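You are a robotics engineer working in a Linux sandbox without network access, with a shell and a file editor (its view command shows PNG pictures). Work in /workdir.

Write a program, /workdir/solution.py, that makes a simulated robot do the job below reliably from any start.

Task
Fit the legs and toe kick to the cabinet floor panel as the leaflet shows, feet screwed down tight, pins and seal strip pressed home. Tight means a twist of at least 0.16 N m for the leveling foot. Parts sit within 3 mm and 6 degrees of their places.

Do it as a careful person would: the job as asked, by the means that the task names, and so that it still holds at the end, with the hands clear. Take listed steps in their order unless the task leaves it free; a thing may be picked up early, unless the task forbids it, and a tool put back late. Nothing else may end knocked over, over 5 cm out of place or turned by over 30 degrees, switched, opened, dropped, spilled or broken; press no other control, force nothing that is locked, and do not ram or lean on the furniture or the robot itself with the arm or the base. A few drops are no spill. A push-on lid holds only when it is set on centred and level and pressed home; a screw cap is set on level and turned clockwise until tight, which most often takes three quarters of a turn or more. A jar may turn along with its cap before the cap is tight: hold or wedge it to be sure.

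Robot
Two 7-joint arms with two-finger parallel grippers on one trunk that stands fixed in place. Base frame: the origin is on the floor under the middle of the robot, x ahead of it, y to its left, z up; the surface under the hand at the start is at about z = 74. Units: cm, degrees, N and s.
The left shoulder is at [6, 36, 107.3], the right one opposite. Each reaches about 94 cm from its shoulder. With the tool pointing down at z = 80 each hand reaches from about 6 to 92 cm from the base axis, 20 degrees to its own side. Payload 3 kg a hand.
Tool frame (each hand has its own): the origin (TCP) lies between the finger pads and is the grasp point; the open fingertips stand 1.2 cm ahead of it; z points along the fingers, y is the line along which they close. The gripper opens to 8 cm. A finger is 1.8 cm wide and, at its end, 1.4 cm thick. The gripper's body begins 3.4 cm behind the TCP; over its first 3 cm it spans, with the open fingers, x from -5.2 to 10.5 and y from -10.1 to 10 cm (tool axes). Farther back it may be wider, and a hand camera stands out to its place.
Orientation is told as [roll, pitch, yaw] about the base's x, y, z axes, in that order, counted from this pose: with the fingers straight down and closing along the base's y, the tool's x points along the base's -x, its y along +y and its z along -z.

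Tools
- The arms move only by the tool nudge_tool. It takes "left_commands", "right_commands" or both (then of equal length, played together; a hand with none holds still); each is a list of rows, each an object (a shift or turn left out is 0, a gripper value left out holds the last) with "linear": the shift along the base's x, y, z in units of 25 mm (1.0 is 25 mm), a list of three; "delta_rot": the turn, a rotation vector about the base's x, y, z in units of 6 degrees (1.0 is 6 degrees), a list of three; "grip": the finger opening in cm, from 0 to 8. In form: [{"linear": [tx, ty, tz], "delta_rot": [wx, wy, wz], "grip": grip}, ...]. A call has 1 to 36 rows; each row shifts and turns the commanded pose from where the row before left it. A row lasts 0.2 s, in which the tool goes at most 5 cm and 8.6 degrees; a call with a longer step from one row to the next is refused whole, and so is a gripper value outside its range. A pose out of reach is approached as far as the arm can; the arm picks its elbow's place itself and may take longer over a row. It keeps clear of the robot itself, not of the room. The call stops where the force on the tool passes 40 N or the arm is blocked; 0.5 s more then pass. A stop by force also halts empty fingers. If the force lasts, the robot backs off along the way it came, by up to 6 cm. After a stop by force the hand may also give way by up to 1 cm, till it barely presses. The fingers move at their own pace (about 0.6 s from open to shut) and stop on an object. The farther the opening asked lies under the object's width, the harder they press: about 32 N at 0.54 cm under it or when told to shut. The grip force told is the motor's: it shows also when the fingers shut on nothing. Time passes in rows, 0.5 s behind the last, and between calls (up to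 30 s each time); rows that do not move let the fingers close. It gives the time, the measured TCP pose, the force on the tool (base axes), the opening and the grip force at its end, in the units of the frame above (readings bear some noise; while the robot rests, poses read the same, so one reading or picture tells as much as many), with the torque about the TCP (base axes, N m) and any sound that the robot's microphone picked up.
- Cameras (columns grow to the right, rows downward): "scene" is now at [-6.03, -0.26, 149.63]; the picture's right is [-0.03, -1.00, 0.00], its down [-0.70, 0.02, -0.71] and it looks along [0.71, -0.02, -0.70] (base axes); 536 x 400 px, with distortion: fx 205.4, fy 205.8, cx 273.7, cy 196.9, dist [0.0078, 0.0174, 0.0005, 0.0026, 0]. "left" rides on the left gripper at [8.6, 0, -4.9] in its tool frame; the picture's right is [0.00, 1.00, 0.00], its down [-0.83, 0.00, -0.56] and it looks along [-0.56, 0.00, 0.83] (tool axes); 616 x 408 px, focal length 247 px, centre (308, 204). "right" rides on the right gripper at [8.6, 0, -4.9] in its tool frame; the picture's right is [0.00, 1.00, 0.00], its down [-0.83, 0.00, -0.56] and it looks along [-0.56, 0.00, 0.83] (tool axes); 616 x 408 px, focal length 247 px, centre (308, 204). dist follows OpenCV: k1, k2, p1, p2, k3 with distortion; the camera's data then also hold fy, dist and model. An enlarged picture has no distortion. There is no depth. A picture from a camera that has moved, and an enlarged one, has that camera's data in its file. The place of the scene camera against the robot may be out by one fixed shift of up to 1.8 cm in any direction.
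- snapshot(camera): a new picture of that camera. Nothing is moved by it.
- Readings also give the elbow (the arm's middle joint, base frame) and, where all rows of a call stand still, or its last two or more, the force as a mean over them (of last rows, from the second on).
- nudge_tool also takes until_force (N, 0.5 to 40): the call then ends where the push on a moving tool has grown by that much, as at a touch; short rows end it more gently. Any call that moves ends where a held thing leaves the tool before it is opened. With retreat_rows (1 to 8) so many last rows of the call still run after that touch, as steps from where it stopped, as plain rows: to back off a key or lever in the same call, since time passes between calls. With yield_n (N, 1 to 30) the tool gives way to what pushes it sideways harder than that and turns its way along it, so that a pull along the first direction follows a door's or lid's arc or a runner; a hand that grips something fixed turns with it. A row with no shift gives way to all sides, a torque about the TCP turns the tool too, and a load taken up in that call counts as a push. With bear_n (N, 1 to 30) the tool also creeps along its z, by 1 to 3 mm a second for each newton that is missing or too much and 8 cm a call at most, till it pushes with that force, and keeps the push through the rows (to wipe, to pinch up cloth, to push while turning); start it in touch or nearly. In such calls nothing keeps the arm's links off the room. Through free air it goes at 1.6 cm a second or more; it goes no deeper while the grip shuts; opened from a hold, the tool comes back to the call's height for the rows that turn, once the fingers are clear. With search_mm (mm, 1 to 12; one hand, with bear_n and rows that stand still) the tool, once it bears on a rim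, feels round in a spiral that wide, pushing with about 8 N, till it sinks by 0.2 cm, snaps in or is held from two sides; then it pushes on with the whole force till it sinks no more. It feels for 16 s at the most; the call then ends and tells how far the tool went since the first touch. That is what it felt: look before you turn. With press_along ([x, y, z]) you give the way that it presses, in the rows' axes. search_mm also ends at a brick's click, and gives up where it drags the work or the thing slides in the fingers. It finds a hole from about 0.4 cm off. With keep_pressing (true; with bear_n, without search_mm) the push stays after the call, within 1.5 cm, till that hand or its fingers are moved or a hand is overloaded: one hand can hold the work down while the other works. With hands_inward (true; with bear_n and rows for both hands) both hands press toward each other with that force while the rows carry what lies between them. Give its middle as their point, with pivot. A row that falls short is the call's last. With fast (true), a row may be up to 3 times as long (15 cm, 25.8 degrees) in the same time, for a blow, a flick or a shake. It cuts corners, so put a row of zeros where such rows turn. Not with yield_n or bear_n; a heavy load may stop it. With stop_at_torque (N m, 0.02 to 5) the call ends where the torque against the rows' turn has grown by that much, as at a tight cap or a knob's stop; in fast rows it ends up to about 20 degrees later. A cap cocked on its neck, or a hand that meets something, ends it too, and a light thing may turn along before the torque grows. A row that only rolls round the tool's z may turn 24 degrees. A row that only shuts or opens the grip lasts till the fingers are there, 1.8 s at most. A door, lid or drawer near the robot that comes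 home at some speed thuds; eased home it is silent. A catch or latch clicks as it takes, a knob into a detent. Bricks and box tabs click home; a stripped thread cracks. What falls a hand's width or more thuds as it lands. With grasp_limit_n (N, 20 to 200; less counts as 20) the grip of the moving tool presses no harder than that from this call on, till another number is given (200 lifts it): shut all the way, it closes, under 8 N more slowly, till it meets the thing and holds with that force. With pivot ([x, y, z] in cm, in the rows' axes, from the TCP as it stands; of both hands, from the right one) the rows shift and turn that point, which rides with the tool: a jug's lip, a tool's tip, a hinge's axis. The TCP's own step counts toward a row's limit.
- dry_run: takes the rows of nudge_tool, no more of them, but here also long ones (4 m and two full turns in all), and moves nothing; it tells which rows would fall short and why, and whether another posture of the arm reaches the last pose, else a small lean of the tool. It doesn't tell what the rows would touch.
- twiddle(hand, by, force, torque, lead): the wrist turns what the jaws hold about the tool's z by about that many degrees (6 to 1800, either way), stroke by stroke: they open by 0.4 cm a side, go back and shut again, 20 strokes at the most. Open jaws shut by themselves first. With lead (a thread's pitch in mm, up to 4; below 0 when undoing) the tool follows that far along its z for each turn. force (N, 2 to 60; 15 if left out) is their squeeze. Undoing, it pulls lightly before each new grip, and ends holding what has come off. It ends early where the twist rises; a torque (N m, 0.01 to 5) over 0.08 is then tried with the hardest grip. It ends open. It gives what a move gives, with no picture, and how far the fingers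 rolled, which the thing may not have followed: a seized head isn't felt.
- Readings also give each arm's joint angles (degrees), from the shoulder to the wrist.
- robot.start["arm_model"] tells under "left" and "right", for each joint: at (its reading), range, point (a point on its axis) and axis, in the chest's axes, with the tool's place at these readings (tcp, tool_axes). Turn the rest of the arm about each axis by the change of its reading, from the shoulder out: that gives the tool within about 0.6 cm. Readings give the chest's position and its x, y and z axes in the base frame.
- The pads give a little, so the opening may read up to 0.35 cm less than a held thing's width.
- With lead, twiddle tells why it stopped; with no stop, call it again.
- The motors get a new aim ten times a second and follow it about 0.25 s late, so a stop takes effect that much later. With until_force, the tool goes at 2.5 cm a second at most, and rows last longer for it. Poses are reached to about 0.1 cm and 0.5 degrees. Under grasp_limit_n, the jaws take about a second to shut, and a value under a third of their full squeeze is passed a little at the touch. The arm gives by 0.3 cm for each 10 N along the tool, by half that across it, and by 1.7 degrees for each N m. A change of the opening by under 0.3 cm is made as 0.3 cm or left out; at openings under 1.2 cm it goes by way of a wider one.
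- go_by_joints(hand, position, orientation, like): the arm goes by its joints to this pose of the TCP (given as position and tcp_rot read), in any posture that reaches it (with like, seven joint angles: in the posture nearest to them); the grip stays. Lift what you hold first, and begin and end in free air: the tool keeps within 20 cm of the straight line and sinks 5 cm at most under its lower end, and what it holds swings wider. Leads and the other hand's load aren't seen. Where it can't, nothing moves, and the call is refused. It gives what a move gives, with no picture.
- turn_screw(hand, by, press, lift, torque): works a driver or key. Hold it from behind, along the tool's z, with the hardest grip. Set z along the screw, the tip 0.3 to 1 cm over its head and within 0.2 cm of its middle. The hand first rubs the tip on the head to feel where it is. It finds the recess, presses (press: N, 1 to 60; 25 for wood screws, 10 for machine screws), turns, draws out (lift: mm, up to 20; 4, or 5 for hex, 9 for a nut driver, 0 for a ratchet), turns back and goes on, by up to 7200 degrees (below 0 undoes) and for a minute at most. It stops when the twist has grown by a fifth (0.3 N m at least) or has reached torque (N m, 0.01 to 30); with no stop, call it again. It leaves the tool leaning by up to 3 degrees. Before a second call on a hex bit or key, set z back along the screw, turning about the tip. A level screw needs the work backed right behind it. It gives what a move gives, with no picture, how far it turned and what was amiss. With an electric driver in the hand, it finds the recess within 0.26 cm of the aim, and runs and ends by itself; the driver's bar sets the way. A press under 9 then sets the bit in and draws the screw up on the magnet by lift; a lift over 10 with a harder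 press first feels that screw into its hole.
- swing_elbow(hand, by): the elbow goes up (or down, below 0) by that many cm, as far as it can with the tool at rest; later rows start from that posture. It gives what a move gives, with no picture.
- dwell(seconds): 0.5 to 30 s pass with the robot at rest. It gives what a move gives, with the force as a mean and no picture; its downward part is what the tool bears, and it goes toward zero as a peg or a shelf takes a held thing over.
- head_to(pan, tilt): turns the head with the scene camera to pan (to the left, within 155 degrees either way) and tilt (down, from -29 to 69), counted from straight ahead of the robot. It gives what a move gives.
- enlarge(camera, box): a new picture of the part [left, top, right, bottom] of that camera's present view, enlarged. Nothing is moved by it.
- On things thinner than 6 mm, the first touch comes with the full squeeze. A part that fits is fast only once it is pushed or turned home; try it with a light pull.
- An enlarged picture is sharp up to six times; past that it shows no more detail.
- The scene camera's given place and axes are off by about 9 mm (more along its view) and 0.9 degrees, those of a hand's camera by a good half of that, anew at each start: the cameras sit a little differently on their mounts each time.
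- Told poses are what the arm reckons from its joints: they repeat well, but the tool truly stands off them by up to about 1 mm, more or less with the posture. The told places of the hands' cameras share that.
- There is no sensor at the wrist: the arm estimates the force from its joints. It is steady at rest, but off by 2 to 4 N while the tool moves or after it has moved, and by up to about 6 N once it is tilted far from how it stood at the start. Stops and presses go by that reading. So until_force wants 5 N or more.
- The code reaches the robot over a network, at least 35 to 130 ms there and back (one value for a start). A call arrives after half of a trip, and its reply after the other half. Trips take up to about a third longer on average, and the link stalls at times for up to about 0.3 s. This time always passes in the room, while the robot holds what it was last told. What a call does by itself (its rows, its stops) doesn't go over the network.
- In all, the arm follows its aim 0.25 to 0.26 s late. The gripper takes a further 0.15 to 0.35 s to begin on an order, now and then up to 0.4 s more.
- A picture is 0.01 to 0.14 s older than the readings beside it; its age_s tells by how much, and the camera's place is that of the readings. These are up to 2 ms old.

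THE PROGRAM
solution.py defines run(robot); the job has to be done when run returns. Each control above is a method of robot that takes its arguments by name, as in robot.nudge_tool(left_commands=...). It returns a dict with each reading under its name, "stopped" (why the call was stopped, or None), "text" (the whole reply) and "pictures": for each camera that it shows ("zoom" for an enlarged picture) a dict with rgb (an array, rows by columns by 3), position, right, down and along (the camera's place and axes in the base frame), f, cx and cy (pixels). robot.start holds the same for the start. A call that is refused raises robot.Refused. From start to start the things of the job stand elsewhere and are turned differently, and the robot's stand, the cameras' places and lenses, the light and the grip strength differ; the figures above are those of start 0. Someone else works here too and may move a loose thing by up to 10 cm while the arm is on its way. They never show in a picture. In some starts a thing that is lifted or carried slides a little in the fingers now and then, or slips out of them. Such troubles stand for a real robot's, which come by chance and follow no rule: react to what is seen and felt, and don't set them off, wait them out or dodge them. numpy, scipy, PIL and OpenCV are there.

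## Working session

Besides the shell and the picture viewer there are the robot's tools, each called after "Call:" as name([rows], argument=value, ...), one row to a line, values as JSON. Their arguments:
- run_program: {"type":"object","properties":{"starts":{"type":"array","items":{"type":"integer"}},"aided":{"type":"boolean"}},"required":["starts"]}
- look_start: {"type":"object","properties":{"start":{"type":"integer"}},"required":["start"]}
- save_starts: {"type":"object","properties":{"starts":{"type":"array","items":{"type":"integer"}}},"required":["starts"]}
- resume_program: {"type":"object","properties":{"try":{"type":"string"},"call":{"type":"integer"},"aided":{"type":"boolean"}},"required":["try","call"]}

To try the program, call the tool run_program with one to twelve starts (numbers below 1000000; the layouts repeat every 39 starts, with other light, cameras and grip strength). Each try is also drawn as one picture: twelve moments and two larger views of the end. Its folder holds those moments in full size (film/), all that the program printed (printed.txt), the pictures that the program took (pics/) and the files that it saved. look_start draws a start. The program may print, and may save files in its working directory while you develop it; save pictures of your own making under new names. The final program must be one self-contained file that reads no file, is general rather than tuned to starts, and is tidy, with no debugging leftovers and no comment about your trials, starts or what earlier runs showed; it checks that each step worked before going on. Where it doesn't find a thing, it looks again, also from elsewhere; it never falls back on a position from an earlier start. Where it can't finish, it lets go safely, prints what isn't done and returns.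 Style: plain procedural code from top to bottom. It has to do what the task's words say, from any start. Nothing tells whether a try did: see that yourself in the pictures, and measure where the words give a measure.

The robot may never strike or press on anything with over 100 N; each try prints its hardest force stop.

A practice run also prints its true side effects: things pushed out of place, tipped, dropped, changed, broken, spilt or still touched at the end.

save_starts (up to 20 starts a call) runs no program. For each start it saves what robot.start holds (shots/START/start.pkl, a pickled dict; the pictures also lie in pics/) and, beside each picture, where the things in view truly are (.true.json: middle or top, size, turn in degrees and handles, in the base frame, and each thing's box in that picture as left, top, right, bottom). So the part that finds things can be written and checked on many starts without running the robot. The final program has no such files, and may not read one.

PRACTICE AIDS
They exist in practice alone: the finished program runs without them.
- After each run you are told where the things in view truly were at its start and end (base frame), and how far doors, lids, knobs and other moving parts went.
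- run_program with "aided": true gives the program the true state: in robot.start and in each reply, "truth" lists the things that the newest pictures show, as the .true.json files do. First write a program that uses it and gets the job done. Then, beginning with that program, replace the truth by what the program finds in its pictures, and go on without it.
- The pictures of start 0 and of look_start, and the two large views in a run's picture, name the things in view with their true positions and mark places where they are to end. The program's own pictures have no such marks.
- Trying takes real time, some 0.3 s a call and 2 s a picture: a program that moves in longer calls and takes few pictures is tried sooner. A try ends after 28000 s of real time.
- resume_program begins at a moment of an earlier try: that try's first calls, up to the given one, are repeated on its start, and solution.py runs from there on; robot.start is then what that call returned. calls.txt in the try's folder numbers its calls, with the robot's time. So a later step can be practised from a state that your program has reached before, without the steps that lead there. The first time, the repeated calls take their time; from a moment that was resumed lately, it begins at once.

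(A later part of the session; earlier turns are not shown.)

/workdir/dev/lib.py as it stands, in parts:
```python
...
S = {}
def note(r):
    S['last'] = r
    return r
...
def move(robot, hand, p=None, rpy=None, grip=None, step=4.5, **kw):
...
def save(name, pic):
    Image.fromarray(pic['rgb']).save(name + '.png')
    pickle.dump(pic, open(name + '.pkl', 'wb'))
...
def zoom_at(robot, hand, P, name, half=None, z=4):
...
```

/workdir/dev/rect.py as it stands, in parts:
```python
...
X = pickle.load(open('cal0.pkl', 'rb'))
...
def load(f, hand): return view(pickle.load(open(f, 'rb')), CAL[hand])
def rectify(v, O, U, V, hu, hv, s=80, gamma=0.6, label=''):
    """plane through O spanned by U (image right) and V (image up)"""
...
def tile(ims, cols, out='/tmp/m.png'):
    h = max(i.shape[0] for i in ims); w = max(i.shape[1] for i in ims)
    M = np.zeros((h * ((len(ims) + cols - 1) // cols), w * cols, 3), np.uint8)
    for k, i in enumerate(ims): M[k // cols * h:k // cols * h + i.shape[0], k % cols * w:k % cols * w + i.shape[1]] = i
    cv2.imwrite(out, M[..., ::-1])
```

Call:
run_program(starts=[0], aided=true)

```text
start 0: the program ran to its end; ended at 97 s after 87 calls; force stops 0; side effects: none; picture: runs/007_start0/film.png
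truly, at the start (base frame, cm): cabinet floor panel middle [69.0, -1.9, 74.9], turned -91.0 degrees; leg socket middle [57.3, 36.9, 77.1], turned -89.0 degrees; cabinet leg middle [86.1, 39.8, 77.6], turned -75.0 degrees; leg socket middle [57.5, 25.4, 77.1], turned -89.0 degrees; cabinet leg middle [80.3, 35.9, 77.6], turned -95.0 degrees; leg socket middle [65.3, 37.0, 77.1], turned -89.0 degrees; cabinet leg middle [84.1, 29.0, 77.6], turned -58.0 degrees; leg socket middle [65.5, 25.5, 77.1], turned -89.0 degrees; cabinet leg middle [81.8, 18.0, 77.6], turned -57.0 degrees; toe kick clip middle [76.3, -32.8, 75.7], turned -88.0 degrees; toe kick clip middle [86.3, -40.1, 75.7], turned -77.0 degrees; toe kick board middle [72.7, -22.1, 78.7], turned 0.0 degrees; locking pin middle [72.3, 39.2, 76.3], turned -89.0 degrees; leveling foot middle [59.0, -36.2, 76.3], turned -90.0 degrees; locking pin middle [72.4, 33.7, 76.3], turned -89.0 degrees; leveling foot middle [58.9, -44.4, 76.3], turned -90.0 degrees
truly, at the end (base frame, cm): cabinet floor panel middle [69.0, -1.9, 74.9], turned -91.0 degrees; leg socket middle [57.4, 36.8, 77.1], turned -89.0 degrees; cabinet leg middle [86.1, 39.8, 77.6], turned -75.0 degrees; leg socket middle [57.5, 25.3, 77.1], turned -90.0 degrees; cabinet leg middle [80.4, 36.0, 77.6], turned -95.0 degrees; leg socket middle [65.4, 36.9, 77.1], turned -89.0 degrees; cabinet leg middle [84.1, 29.0, 77.6], turned -58.0 degrees; leg socket middle [65.5, 25.4, 77.1], turned -90.0 degrees; cabinet leg middle [81.8, 18.0, 77.6], turned -57.0 degrees; toe kick clip middle [76.3, -32.8, 75.7], turned -88.0 degrees; toe kick clip middle [86.3, -40.1, 75.7], turned -77.0 degrees; toe kick board middle [72.7, -22.1, 78.7], turned 0.0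 degrees; locking pin middle [72.3, 39.1, 76.3], turned -89.0 degrees; leveling foot middle [59.0, -36.2, 76.3], turned -90.0 degrees; locking pin middle [72.5, 33.6, 76.3], turned -90.0 degrees; leveling foot middle [58.9, -44.4, 76.3], turned -90.0 degrees
 32.3
grip 5.99 0.0 [2.4, -1.4, 1.1]
left [57.5, 26.55, 92] [57.47, 26.55, 91.95] [-0.2, 0.0, 0.4] [1.3, 0.6, 0.8] 5.99 0.0
left [72.4, 33.7, 90] [72.48, 33.75, 89.95] [0.4, 0.3, -0.2] [0.0, -2.5, -0.7] 3.0 0.1
left [72.4, 33.7, 80.7] [72.38, 33.59, 80.82] [-0.1, -0.1, -0.2] [1.3, -1.1, 1.4] 3.0 0.0
left [72.4, 33.7, 77.7] [72.32, 33.72, 77.77] [0.0, 0.0, 0.3] [0.2, -0.5, 3.9] 3.0 0.2
grip 1.41 32.3 [1.1, -0.5, 3.6]
left [72.4, 33.7, 81.7] [72.41, 33.76, 81.58] [0.0, 0.0, -0.2] [0.9, 0.1, 0.1] 1.37 32.5
left [72.4, 33.7, 95] [72.43, 33.76, 94.99] [-0.1, 0.0, -0.1] [2.0, 0.2, -0.9] 1.37 31.8
left [58, 12, 101] [58.03, 12.05, 100.97] [0.1, -0.1, 0.1] [2.3, -0.3, 2.2] 1.37 32.4
left None [57.93, 11.93, 100.97] [-0.1, -0.1, 44.9] [0.9, 0.3, 1.5] 1.37 31.9
left None [57.92, 11.9, 100.96] [-0.2, 0.2, 89.9] [1.9, -0.6, 1.2] 1.37 32.6
left [72.4, 33.7, 95] [72.52, 33.72, 94.99] [0.5, -0.2, 0.4] [0.2, -2.1, 1.9] 1.37 31.8
left [72.4, 33.7, 81.7] [72.42, 33.72, 81.74] [-0.5, 0.1, 0.0] [1.4, -1.4, 1.9] 1.37 32.0
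left [72.4, 33.7, 80.7] [72.29, 33.77, 80.68] [0.0, 0.2, 0.0] [1.9, -1.5, 1.8] 1.37 31.8
left [72.4, 33.7, 77.7] [72.46, 33.69, 77.76] [0.0, -0.2, 0.0] [0.7, -0.5, 4.7] 1.37 31.8
grip 2.96 0.1 [2.2, 0.6, 4.2]
left [72.4, 33.7, 92] [72.33, 33.62, 91.96] [0.0, -0.2, 0.0] [0.2, 0.8, 1.9] 3.0 0.1
left [80.3, 35.9, 90] [80.28, 35.91, 89.86] [0.0, 0.4, 0.0] [2.5, -0.8, 0.2] 5.0 0.0
left [80.3, 35.9, 83.2] [80.35, 35.91, 83.23] [0.0, -0.1, 0.0] [0.6, 0.1, 1.0] 5.0 0.0
left [80.3, 35.9, 80.2] [80.26, 35.93, 80.23] [0.0, -0.1, 0.0] [1.5, -0.5, 1.5] 5.0 0.0
grip 3.18 31.9 [1.5, -0.4, 1.5]
left [80.3, 35.9, 84.2] [80.25, 35.92, 84.17] [0.0, -0.1, 0.0] [1.2, -2.0, -0.8] 3.18 32.2
left [80.3, 35.9, 95] [80.31, 35.94, 94.94] [-0.1, 0.0, 0.0] [1.3, -0.4, -1.4] 3.18 31.7
left [58, 12, 101] [57.96, 11.88, 101.1] [0.4, 0.1, 0.1] [0.5, -0.8, 0.0] 3.18 31.7
left None [58.05, 12.0, 101.08] [0.1, 0.0, 44.7] [1.0, -0.6, -0.2] 3.18 32.1
left None [58.03, 11.97, 101.04] [-0.3, 0.2, -59.6] [1.2, -0.8, -0.3] 3.18 32.6
left [80.3, 35.9, 95] [80.24, 35.84, 95.06] [-0.1, -0.1, -0.4] [1.0, -3.2, 1.2] 3.18 32.4
left [80.3, 35.9, 84.2] [80.32, 35.92, 84.19] [-0.1, -0.3, 0.1] [2.1, -1.0, 3.2] 3.18 32.2
left [80.3, 35.9, 83.2] [80.31, 35.89, 83.18] [0.3, 0.2, 0.1] [3.2, -0.3, 0.6] 3.18 31.5
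left [80.3, 35.9, 80.2] [80.33, 35.91, 80.26] [-0.1, 0.1, 0.1] [3.3, -2.8, 2.2] 3.18 31.9
grip 5.0 0.0 [3.6, -2.8, 1.6]
left [80.3, 35.9, 92] [80.21, 35.9, 91.94] [0.3, -0.1, 0.1] [1.8, -2.6, -0.6] 5.0 0.0
```

```bash
cd /workdir/runs/007_start0; grep -E "^(left \[|left None|grip|stopped)" printed.txt | head -18;  python3 - <<'EOF'
import sys; sys.path.insert(0,'/workdir/dev')
import numpy as np, cv2
from PIL import Image
ims=[]
for n in ('sock','pin','leg'):
    for k in ('held','left','right','right2'):
        a=np.array(Image.open(f'{n}_{k}.png'))
        a=(255*(a/255.)**0.6).astype(np.uint8)[::-1,::-1]
        ims.append(cv2.resize(a,None,fx=0.78,fy=0.78,interpolation=cv2.INTER_AREA))
h=max(i.shape[0] for i in ims); w=max(i.shape[1] for i in ims)
M=np.zeros((h*3,w*4,3),np.uint8)
for k,i in enumerate(ims): M[k//4*h:k//4*h+i.shape[0],k%4*w:k%4*w+i.shape[1]]=i
Image.fromarray(M).save('/tmp/m.png')
EOF
```

```text
left [57.5, 26.55, 90] [57.49, 26.54, 90.01] [0.0, 0.3, -0.1] [1.0, -0.1, 1.6] 5.99 0.0
left [57.5, 26.55, 81.6] [57.5, 26.62, 81.57] [0.0, -0.2, 0.0] [1.9, -1.5, 2.5] 5.99 0.1
left [57.5, 26.55, 78.6] [57.49, 26.59, 78.68] [0.0, -0.2, -0.1] [1.4, -0.9, 0.5] 5.99 0.0
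grip 4.11 32.0 [1.4, -0.8, 0.3]
left [57.5, 26.55, 82.6] [57.48, 26.52, 82.68] [0.0, 0.1, 0.3] [4.6, -2.1, 0.6] 4.11 31.5
left [57.5, 26.55, 95] [57.43, 26.62, 94.95] [-0.1, -0.1, -0.3] [0.1, -0.2, 1.0] 4.11 32.2
left [58, 12, 101] [58.07, 11.95, 101.01] [0.2, -0.2, 0.3] [2.3, -0.2, -0.6] 4.11 31.7
left None [58.08, 11.98, 101.06] [0.1, 0.4, 45.0] [1.3, -1.5, -1.0] 4.11 32.2
left None [58.09, 11.97, 101.05] [-0.2, -0.2, 89.6] [1.0, -0.5, 1.7] 4.11 31.9
left [57.5, 26.55, 95] [57.53, 26.65, 94.99] [0.2, 0.1, 0.5] [0.7, -0.8, 1.0] 4.11 32.0
left [57.5, 26.55, 82.6] [57.46, 26.49, 82.69] [-0.2, -0.1, -0.2] [0.1, -1.0, 0.1] 4.11 31.3
left [57.5, 26.55, 81.6] [57.48, 26.52, 81.58] [0.3, -0.1, -0.1] [0.1, -1.3, 0.6] 4.11 32.0
stopped stopped in row 10 (left hand): the force on the tool changed by as much as was asked; the commanded pose now lies on the row's line, as far along as the tool got
left [57.5, 26.55, 78.6] [57.47, 26.59, 78.62] [-0.2, -0.1, -0.1] [2.4, -1.4, 1.4] 4.11 32.3
grip 5.99 0.0 [2.4, -1.4, 1.1]
left [57.5, 26.55, 92] [57.47, 26.55, 91.95] [-0.2, 0.0, 0.4] [1.3, 0.6, 0.8] 5.99 0.0
left [72.4, 33.7, 90] [72.48, 33.75, 89.95] [0.4, 0.3, -0.2] [0.0, -2.5, -0.7] 3.0 0.1
left [72.4, 33.7, 80.7] [72.38, 33.59, 80.82] [-0.1, -0.1, -0.2] [1.3, -1.1, 1.4] 3.0 0.0
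```

View /tmp/m.png

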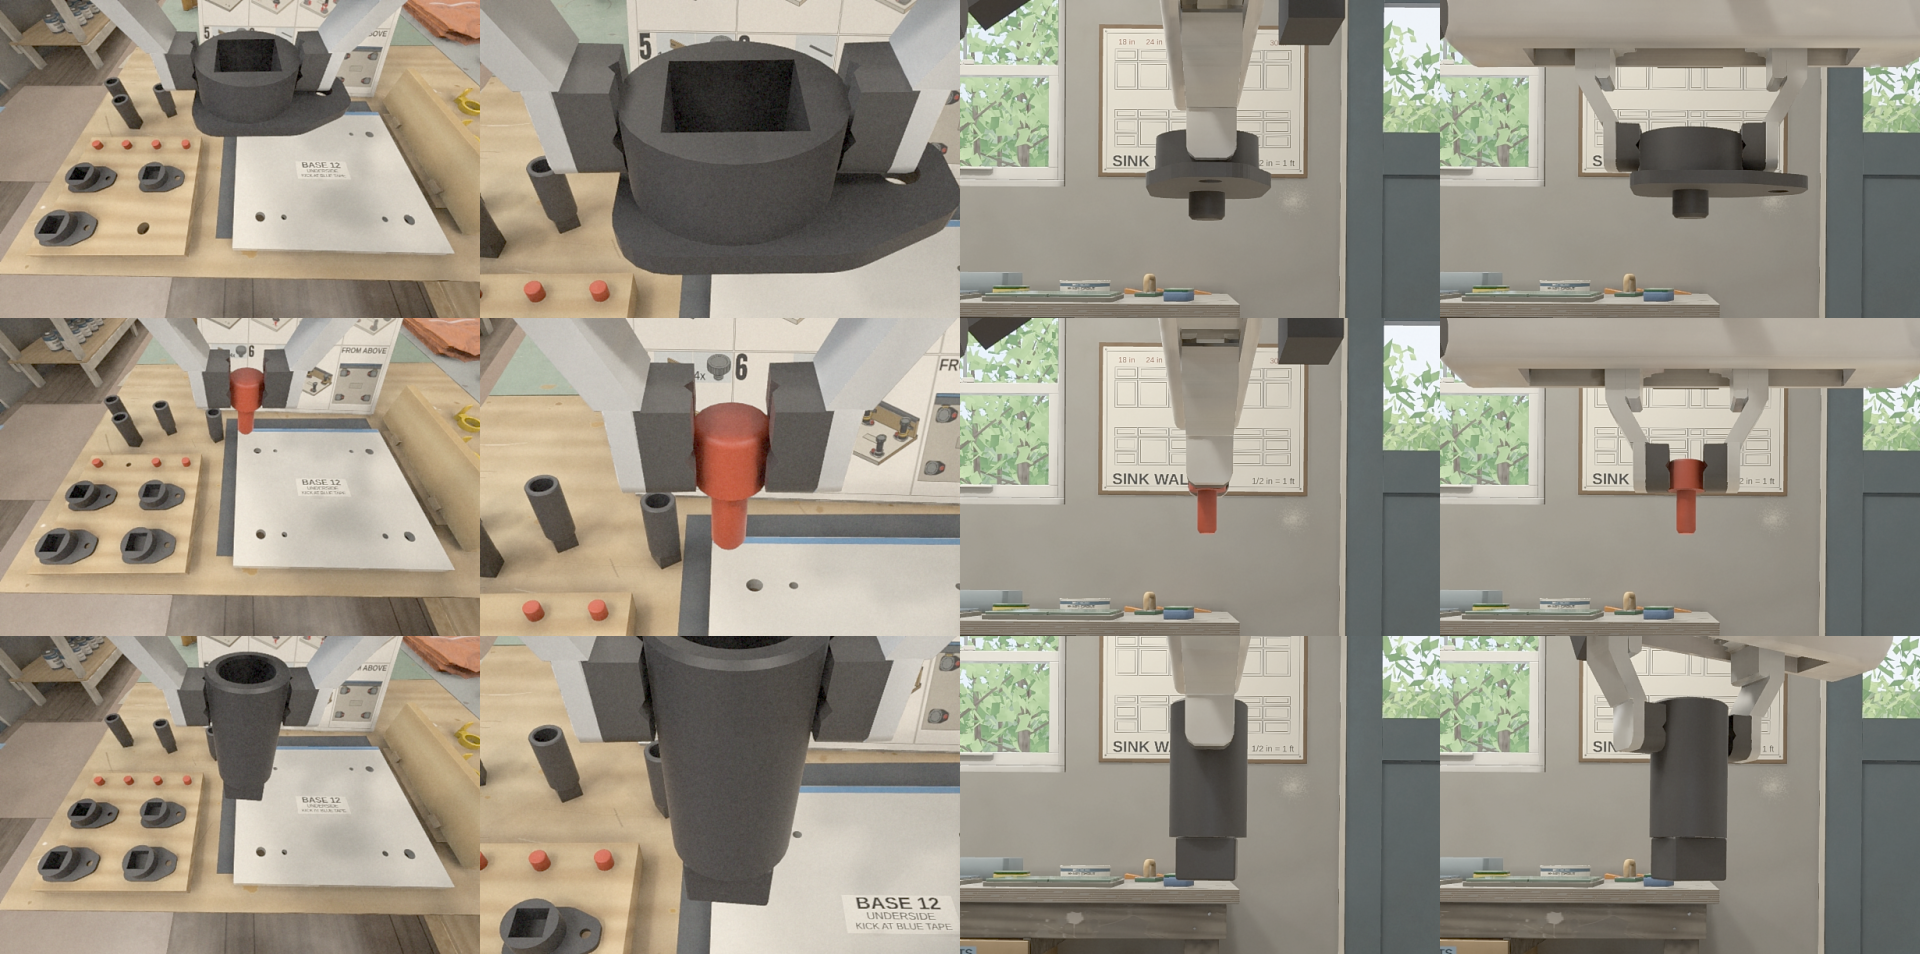

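```bash
cd /workdir/dev && python3 - <<'EOF'
from rect import *
D='../runs/007_start0/'
ims=[]
off=X[29:32]
for n,k,zc in (('sock','right2',-1),('pin','right2',-1),('leg','right',-2.5)):
    v=load(D+f'{n}_{k}.pkl','right')
    p=pickle.load(open(D+f'{n}_{k}.pkl','rb'))
    print(v['C'],v['R'][:,2])
    O=np.array([58,12,101+zc])+off+[-0.06,0.03,0]
    ims.append(rectify(v,O,[1,0,0],[0,0,1],5 if n=='sock' else 3,5,s=80,label=n))
tile(ims,3)
from PIL import Image
ims=[]
v=load(D+'sock_top.pkl','left')
for z in (78.8,77.1): ims.append(rectify(v,[57.45,26.55-1,z],[0,-1,0],[1,0,0],5,3.5,s=80,label=str(z)))
v=load(D+'leg_top.pkl','left')
for z in (81.2,74): ims.append(rectify(v,[80.3,35.9,z],[0,-1,0],[1,0,0],5,3,s=80,label=str(z)))
tile(ims,2,'/tmp/m2.png')
EOF
```

```text
[ 57.955 -15.675  95.676] [ 0.002  1.    -0.009]
[ 57.945 -15.685  95.675] [ 0.002  1.    -0.009]
[ 57.945 -15.675  95.675] [ 0.002  1.    -0.009]
```

View /tmp/m.png

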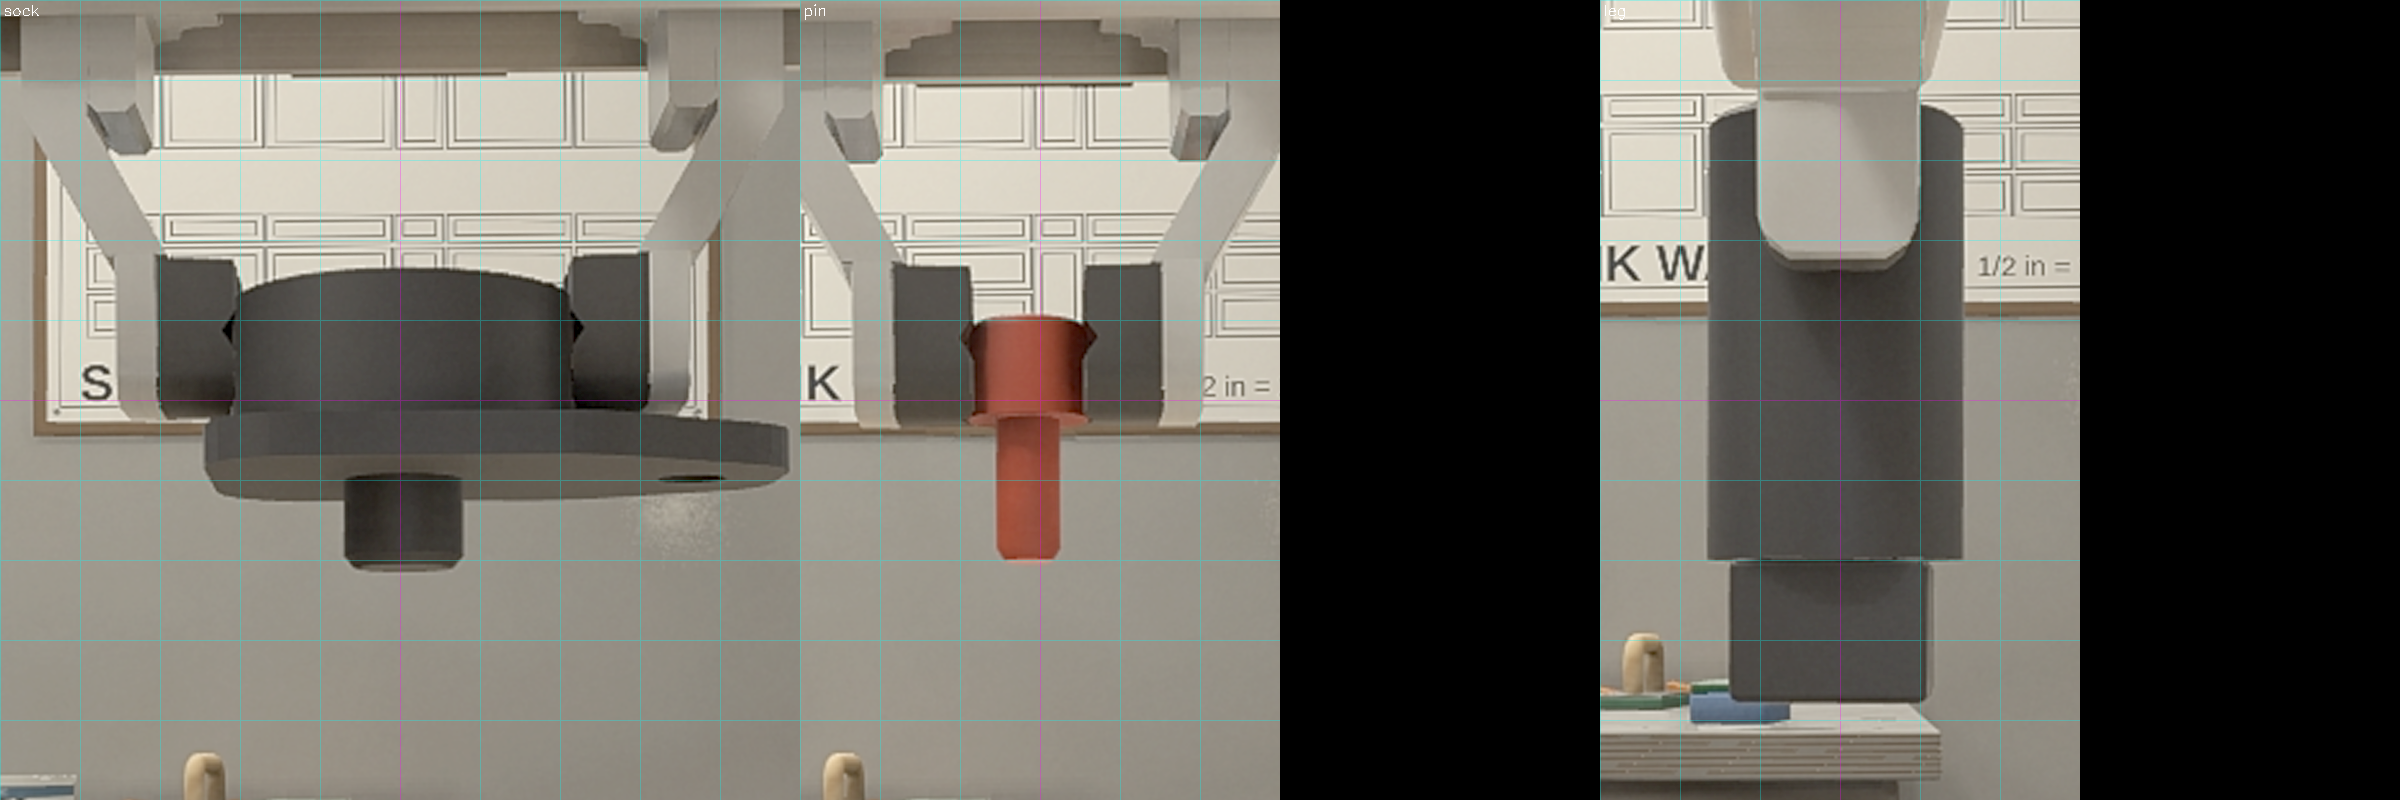

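View /tmp/m2.png

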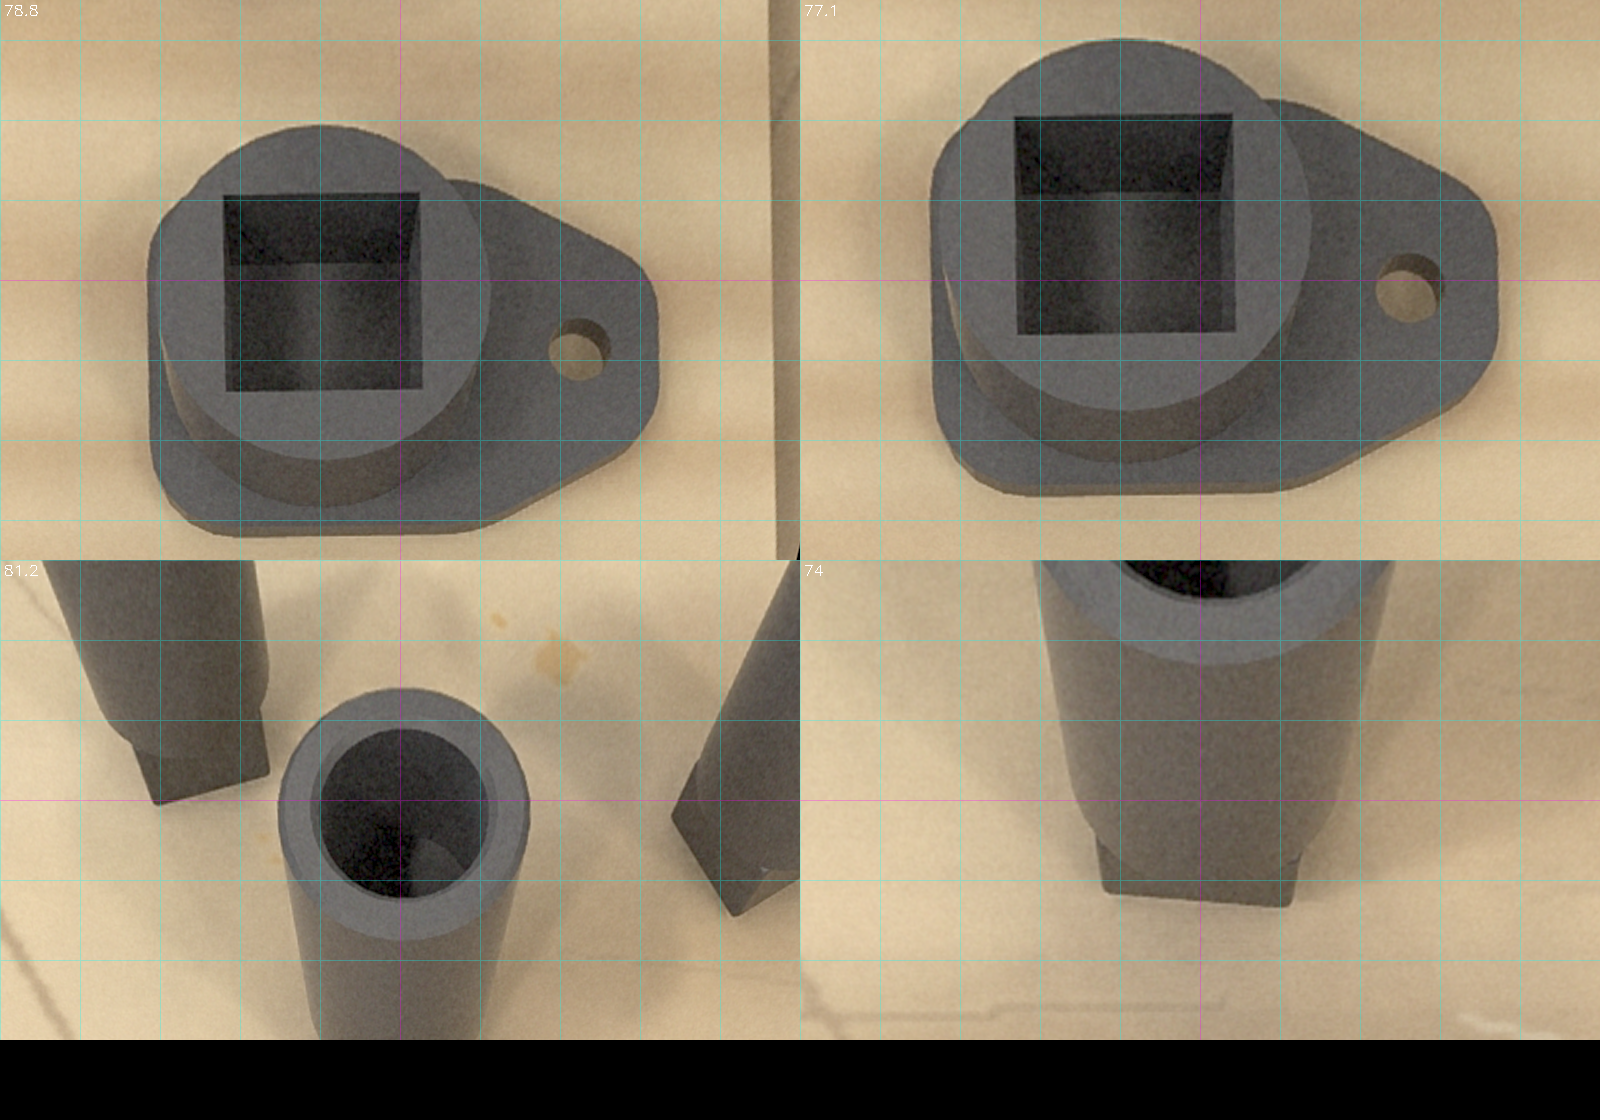

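```bash
cd /workdir; cat >> dev/lib.py <<'EOF'
def shot(robot, hand, name):
    note(robot.dwell(seconds=0.5))
    pic = robot.snapshot(camera=hand)['pictures'][hand]
    pic['reading'] = {k: v for k, v in S['last'].items() if k.startswith(hand)}
    save(name, pic)
def go(robot, hand, p=None, rpy=None, **kw):
    r = move(robot, hand, p, rpy, **kw)
    print(hand, p, r[hand + '_position'], r[hand + '_tcp_rot'], r[hand + '_contact_force'], r[hand + '_opening'], r[hand + '_finger_force'])
    return r
def grip(robot, hand, g, **kw):
    r = note(robot.nudge_tool(**{hand + '_commands': [{'grip': g}]}, **kw))
    print('grip', r[hand + '_opening'], r[hand + '_finger_force'], r[hand + '_contact_force'])
    return r
EOF
cat dev/lib.py > solution.py; cat >> solution.py <<'EOF'
def run(robot):
    note(robot.start)
    go(robot, 'right', [58, -35, 105], [0, 0, 0])
    r = note(robot.go_by_joints(hand='left', position=[58, 6, 104], orientation=[0, -55, -90]))
    for name, p, z, w, yaw in (('foot', [58.9, -44.4], 77.8, 6.2, 0), ('clip', [75.75, -32.8], 75.4, 7.0, 90), ('seal', [72.5, -26.9], 75.4, 4, 0), ('board', [72.7, -21.7], 81.8, 4, 0)):
        if name == 'seal': continue
        if name == 'clip': p = [76.3, -32.8]
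        go(robot, 'right', p + [92], [0, 0, yaw], grip=w)
        zoom_at(robot, 'right', p + [z - 1], name + '_top', z=3 if name != 'board' else 1)
        go(robot, 'right', p + [z + 3])
        go(robot, 'right', p + [z], step=0.5, until_force=10)
        grip(robot, 'right', 0)
        shot(robot, 'right', name + '_grasp')
        go(robot, 'right', p + [z + 4], step=0.5)
        go(robot, 'right', p + [98])
        H = [58, -12, 101] if name != 'board' else [58, -20, 104]
        go(robot, 'right', H, [0, 0, 0])
        shot(robot, 'right', name + '_held')
        if name != 'board':
            zoom_at(robot, 'left', [58, -12, 100], name + '_side', z=3.5)
            zoom_at(robot, 'left', [58, -12, 104], name + '_hand', z=1.5)
            go(robot, 'right', None, [0, 0, -90])
            zoom_at(robot, 'left', [58, -12, 100], name + '_side2', z=3.5)
            zoom_at(robot, 'left', [58, -12, 104], name + '_hand2', z=1.5)
        else:
            go(robot, 'right', None, [0, 0, 90])
            go(robot, 'right', [58, -26, 104], [0, 0, 90])
            zoom_at(robot, 'left', [58, -11, 100], name + '_end', z=2.5)
            go(robot, 'right', None, [0, 0, 179])
            zoom_at(robot, 'left', [58, -26, 100], name + '_side', z=2)
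            zoom_at(robot, 'left', [47, -26, 100], name + '_sideA', z=5)
            go(robot, 'right', [69, -26, 104], None)
            zoom_at(robot, 'left', [58, -26, 100], name + '_sideB', z=5)
            go(robot, 'right', None, [0, 0, 90])
        go(robot, 'right', p + [98], [0, 0, yaw])
        go(robot, 'right', p + [z + 4])
        go(robot, 'right', p + [z + 3])
        go(robot, 'right', p + [z], step=0.3, until_force=8)
        grip(robot, 'right', w)
        go(robot, 'right', p + [92])
    go(robot, 'right', [62, -33, 88], [0, 0, 90])
    zoom_at(robot, 'right', [61.5, -23, 78.5], 'brk', z=2.5)
    go(robot, 'right', [58, -27, 90], [0, 0, 0])
    zoom_at(robot, 'right', [57.3, -26.9, 74.6], 'seal_end', z=4)
    zoom_at(robot, 'right', [61.5, -23, 78.5], 'brk2', z=3)
EOF
```

```text
(no output)
```

Call:
run_program(starts=[0], aided=true)

```text
start 0: the program ran to its end; ended at 114 s after 98 calls; force stops 0; side effects: none; picture: runs/008_start0/film.png
truly, at the start (base frame, cm): cabinet floor panel middle [69.0, -1.9, 74.9], turned -91.0 degrees; leg socket middle [57.3, 36.9, 77.1], turned -89.0 degrees; cabinet leg middle [86.1, 39.8, 77.6], turned -75.0 degrees; leg socket middle [57.5, 25.4, 77.1], turned -89.0 degrees; cabinet leg middle [80.3, 35.9, 77.6], turned -95.0 degrees; leg socket middle [65.3, 37.0, 77.1], turned -89.0 degrees; cabinet leg middle [84.1, 29.0, 77.6], turned -58.0 degrees; leg socket middle [65.5, 25.5, 77.1], turned -89.0 degrees; cabinet leg middle [81.8, 18.0, 77.6], turned -57.0 degrees; toe kick clip middle [76.3, -32.8, 75.7], turned -88.0 degrees; toe kick clip middle [86.3, -40.1, 75.7], turned -77.0 degrees; toe kick board middle [72.7, -22.1, 78.7], turned 0.0 degrees; locking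 pin middle [72.3, 39.2, 76.3], turned -89.0 degrees; leveling foot middle [59.0, -36.2, 76.3], turned -90.0 degrees; locking pin middle [72.4, 33.7, 76.3], turned -89.0 degrees; leveling foot middle [58.9, -44.4, 76.3], turned -90.0 degrees
truly, at the end (base frame, cm): cabinet floor panel middle [69.0, -1.9, 74.9], turned -91.0 degrees; leg socket middle [57.3, 36.9, 77.1], turned -89.0 degrees; cabinet leg middle [86.1, 39.8, 77.6], turned -75.0 degrees; leg socket middle [57.5, 25.4, 77.1], turned -89.0 degrees; cabinet leg middle [80.3, 35.9, 77.6], turned -95.0 degrees; leg socket middle [65.3, 37.0, 77.1], turned -89.0 degrees; cabinet leg middle [84.1, 29.0, 77.6], turned -58.0 degrees; leg socket middle [65.5, 25.5, 77.1], turned -89.0 degrees; cabinet leg middle [81.8, 18.0, 77.6], turned -57.0 degrees; toe kick clip middle [76.2, -32.8, 75.7], turned -88.0 degrees; toe kick clip middle [86.3, -40.1, 75.7], turned -77.0 degrees; toe kick board middle [72.7, -22.1, 78.7], turned 0.0 degrees; leveling foot middle [59.0, -36.1, 76.3], turned -90.0 degrees; leveling foot middle [59.0, -44.4, 76.3], turned -90.0 degrees; leveling foot middle [67.5, -36.2, 76.3], turned -91.0 degrees; leveling foot middle [67.5, -44.4, 76.3], turned -90.0 degrees
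2.8, 79.4] [76.24, -32.81, 79.42] [0.2, -0.2, 89.8] [-0.3, 2.2, -1.0] 5.44 32.0
right [76.3, -32.8, 98] [76.24, -32.86, 97.96] [0.3, -0.2, 89.8] [0.8, -0.5, 1.0] 5.44 32.3
right [58, -12, 101] [58.07, -11.95, 100.98] [-0.1, 0.1, 0.3] [-0.2, 1.2, 0.3] 5.44 31.6
right None [58.08, -11.95, 100.99] [-0.1, -0.1, -89.6] [1.0, 1.0, -1.0] 5.44 31.8
right [76.3, -32.8, 98] [76.27, -32.8, 98.07] [-0.1, 0.4, 89.6] [-0.4, 0.2, 0.7] 5.44 32.3
right [76.3, -32.8, 79.4] [76.29, -32.87, 79.46] [-0.1, 0.3, 90.0] [0.9, 1.4, 0.5] 5.44 31.7
right [76.3, -32.8, 78.4] [76.33, -32.78, 78.35] [0.0, 0.3, 89.9] [1.2, 1.0, 0.9] 5.44 31.5
right [76.3, -32.8, 75.4] [76.28, -32.78, 75.39] [0.0, 0.3, 90.0] [-0.3, 1.3, 0.3] 5.44 31.8
grip 7.03 0.1 [-0.5, 1.0, 0.6]
right [76.3, -32.8, 92] [76.33, -32.81, 92.0] [0.0, 0.3, 89.9] [-0.8, 0.9, -0.9] 7.03 0.1
right [72.7, -21.7, 92] [72.69, -21.63, 92.01] [0.1, -0.3, -0.2] [-0.4, 1.8, 0.7] 4.03 0.1
right [72.7, -21.7, 84.8] [72.76, -21.72, 84.82] [0.1, -0.2, 0.1] [0.4, 0.9, -0.1] 4.03 0.0
right [72.7, -21.7, 81.8] [72.66, -21.74, 81.81] [0.1, -0.2, 0.1] [-0.3, 0.4, 0.7] 4.03 0.0
grip 1.59 31.7 [-0.7, 0.6, 0.4]
right [72.7, -21.7, 85.8] [72.67, -21.69, 85.79] [0.1, -0.2, 0.1] [0.0, 1.0, -2.1] 1.59 31.8
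right [72.7, -21.7, 98] [72.71, -21.63, 98.02] [0.1, -0.2, 0.1] [-0.1, 0.5, -2.0] 1.59 31.6
right [58, -20, 104] [57.97, -20.06, 103.95] [-0.3, -0.2, 0.0] [1.8, -0.1, -3.6] 1.59 32.3
right None [58.05, -20.05, 103.99] [0.0, 0.1, 89.4] [0.0, 0.3, -4.3] 1.59 32.1
right [58, -26, 104] [57.95, -25.95, 104.0] [0.0, 0.1, 90.0] [-0.6, 2.5, -3.1] 1.59 32.0
right None [58.0, -25.96, 104.07] [0.1, 0.1, 179.1] [0.5, 0.6, -3.4] 1.59 32.0
right [69, -26, 104] [69.0, -26.02, 104.0] [0.1, 0.1, 179.5] [-0.1, -0.1, -3.3] 1.59 31.7
right None [68.98, -26.05, 104.04] [0.1, 0.0, 90.1] [-0.3, 1.3, -3.1] 1.59 31.9
right [72.7, -21.7, 98] [72.71, -21.7, 97.91] [0.2, -0.1, 0.0] [-0.3, 0.5, -2.8] 1.59 32.3
right [72.7, -21.7, 85.8] [72.7, -21.71, 85.9] [0.2, -0.2, 0.1] [-0.4, -0.3, -2.6] 1.59 32.0
right [72.7, -21.7, 84.8] [72.68, -21.72, 84.73] [-0.3, -0.1, -0.4] [-2.0, 1.2, -1.4] 1.59 31.9
right [72.7, -21.7, 81.8] [72.68, -21.74, 81.87] [-0.1, -0.1, -0.3] [0.1, 0.5, -2.9] 1.59 31.4
grip 4.0 0.1 [-0.9, 0.6, 1.4]
right [72.7, -21.7, 92] [72.71, -21.74, 92.04] [-0.1, -0.2, -0.3] [0.8, 1.5, -0.3] 4.0 0.0
right [62, -33, 88] [62.07, -33.01, 87.86] [-0.1, 0.1, 90.1] [-0.9, 1.5, 1.1] 4.0 0.0
right [58, -27, 90] [57.96, -26.98, 90.05] [0.1, -0.1, 0.0] [0.3, 0.2, -1.1] 4.0 0.1
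```

```bash
cd /workdir/dev && grep -E "^(grip|stopped)" ../runs/008_start0/printed.txt; python3 - <<'EOF'
from rect import *
D='../runs/008_start0/'
off=-X[29:32]+[0.11,0.03,-0.11]
ims=[]
def side(n,O,hu,hv,s):
    v=load(D+n+'.pkl','left'); return rectify(v,np.array(O)+off,[-1,0,0],[0,0,1],hu,hv,s=s,label=n,gamma=0.8)
ims.append(side('foot_side2',[58,-12,100],4,3,70))
ims.append(side('clip_side2',[58,-12,101],4,3,70))
ims.append(side('clip_side',[58,-12,101],4,3,70))
ims.append(side('foot_hand',[58,-12,107],14,10,20))
ims.append(side('foot_hand2',[58,-12,107],14,10,20))
v=load(D+'clip_top.pkl','right'); ims.append(rectify(v,[76.3,-32.8,75.0],[1,0,0],[0,1,0],4,3,s=70,label='clip 75.0',gamma=0.8))
tile(ims,3)
ims=[]
ims.append(side('board_sideA',[47,-25.2,100],4,4,60))
ims.append(side('board_sideB',[58,-25.2,100],4,4,60))
ims.append(side('board_end',[58,-14.8,100],4,4,60))
for n in ('board_held','brk','brk2','seal_end','clip_held','foot_held'):
    a=pickle.load(open(D+n+'.pkl','rb'))['rgb'][::-1,::-1]; ims.append((255*(a/255.)**0.7).astype(np.uint8))
tile(ims,3,'/tmp/m2.png')
EOF
```

```text
grip 4.7 31.8 [1.5, 1.1, 1.5]
grip 6.22 0.1 [1.0, 1.4, 0.4]
grip 5.44 31.8 [0.1, 1.3, -0.2]
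grip 7.03 0.1 [-0.5, 1.0, 0.6]
grip 1.59 31.7 [-0.7, 0.6, 0.4]
grip 4.0 0.1 [-0.9, 0.6, 1.4]
```

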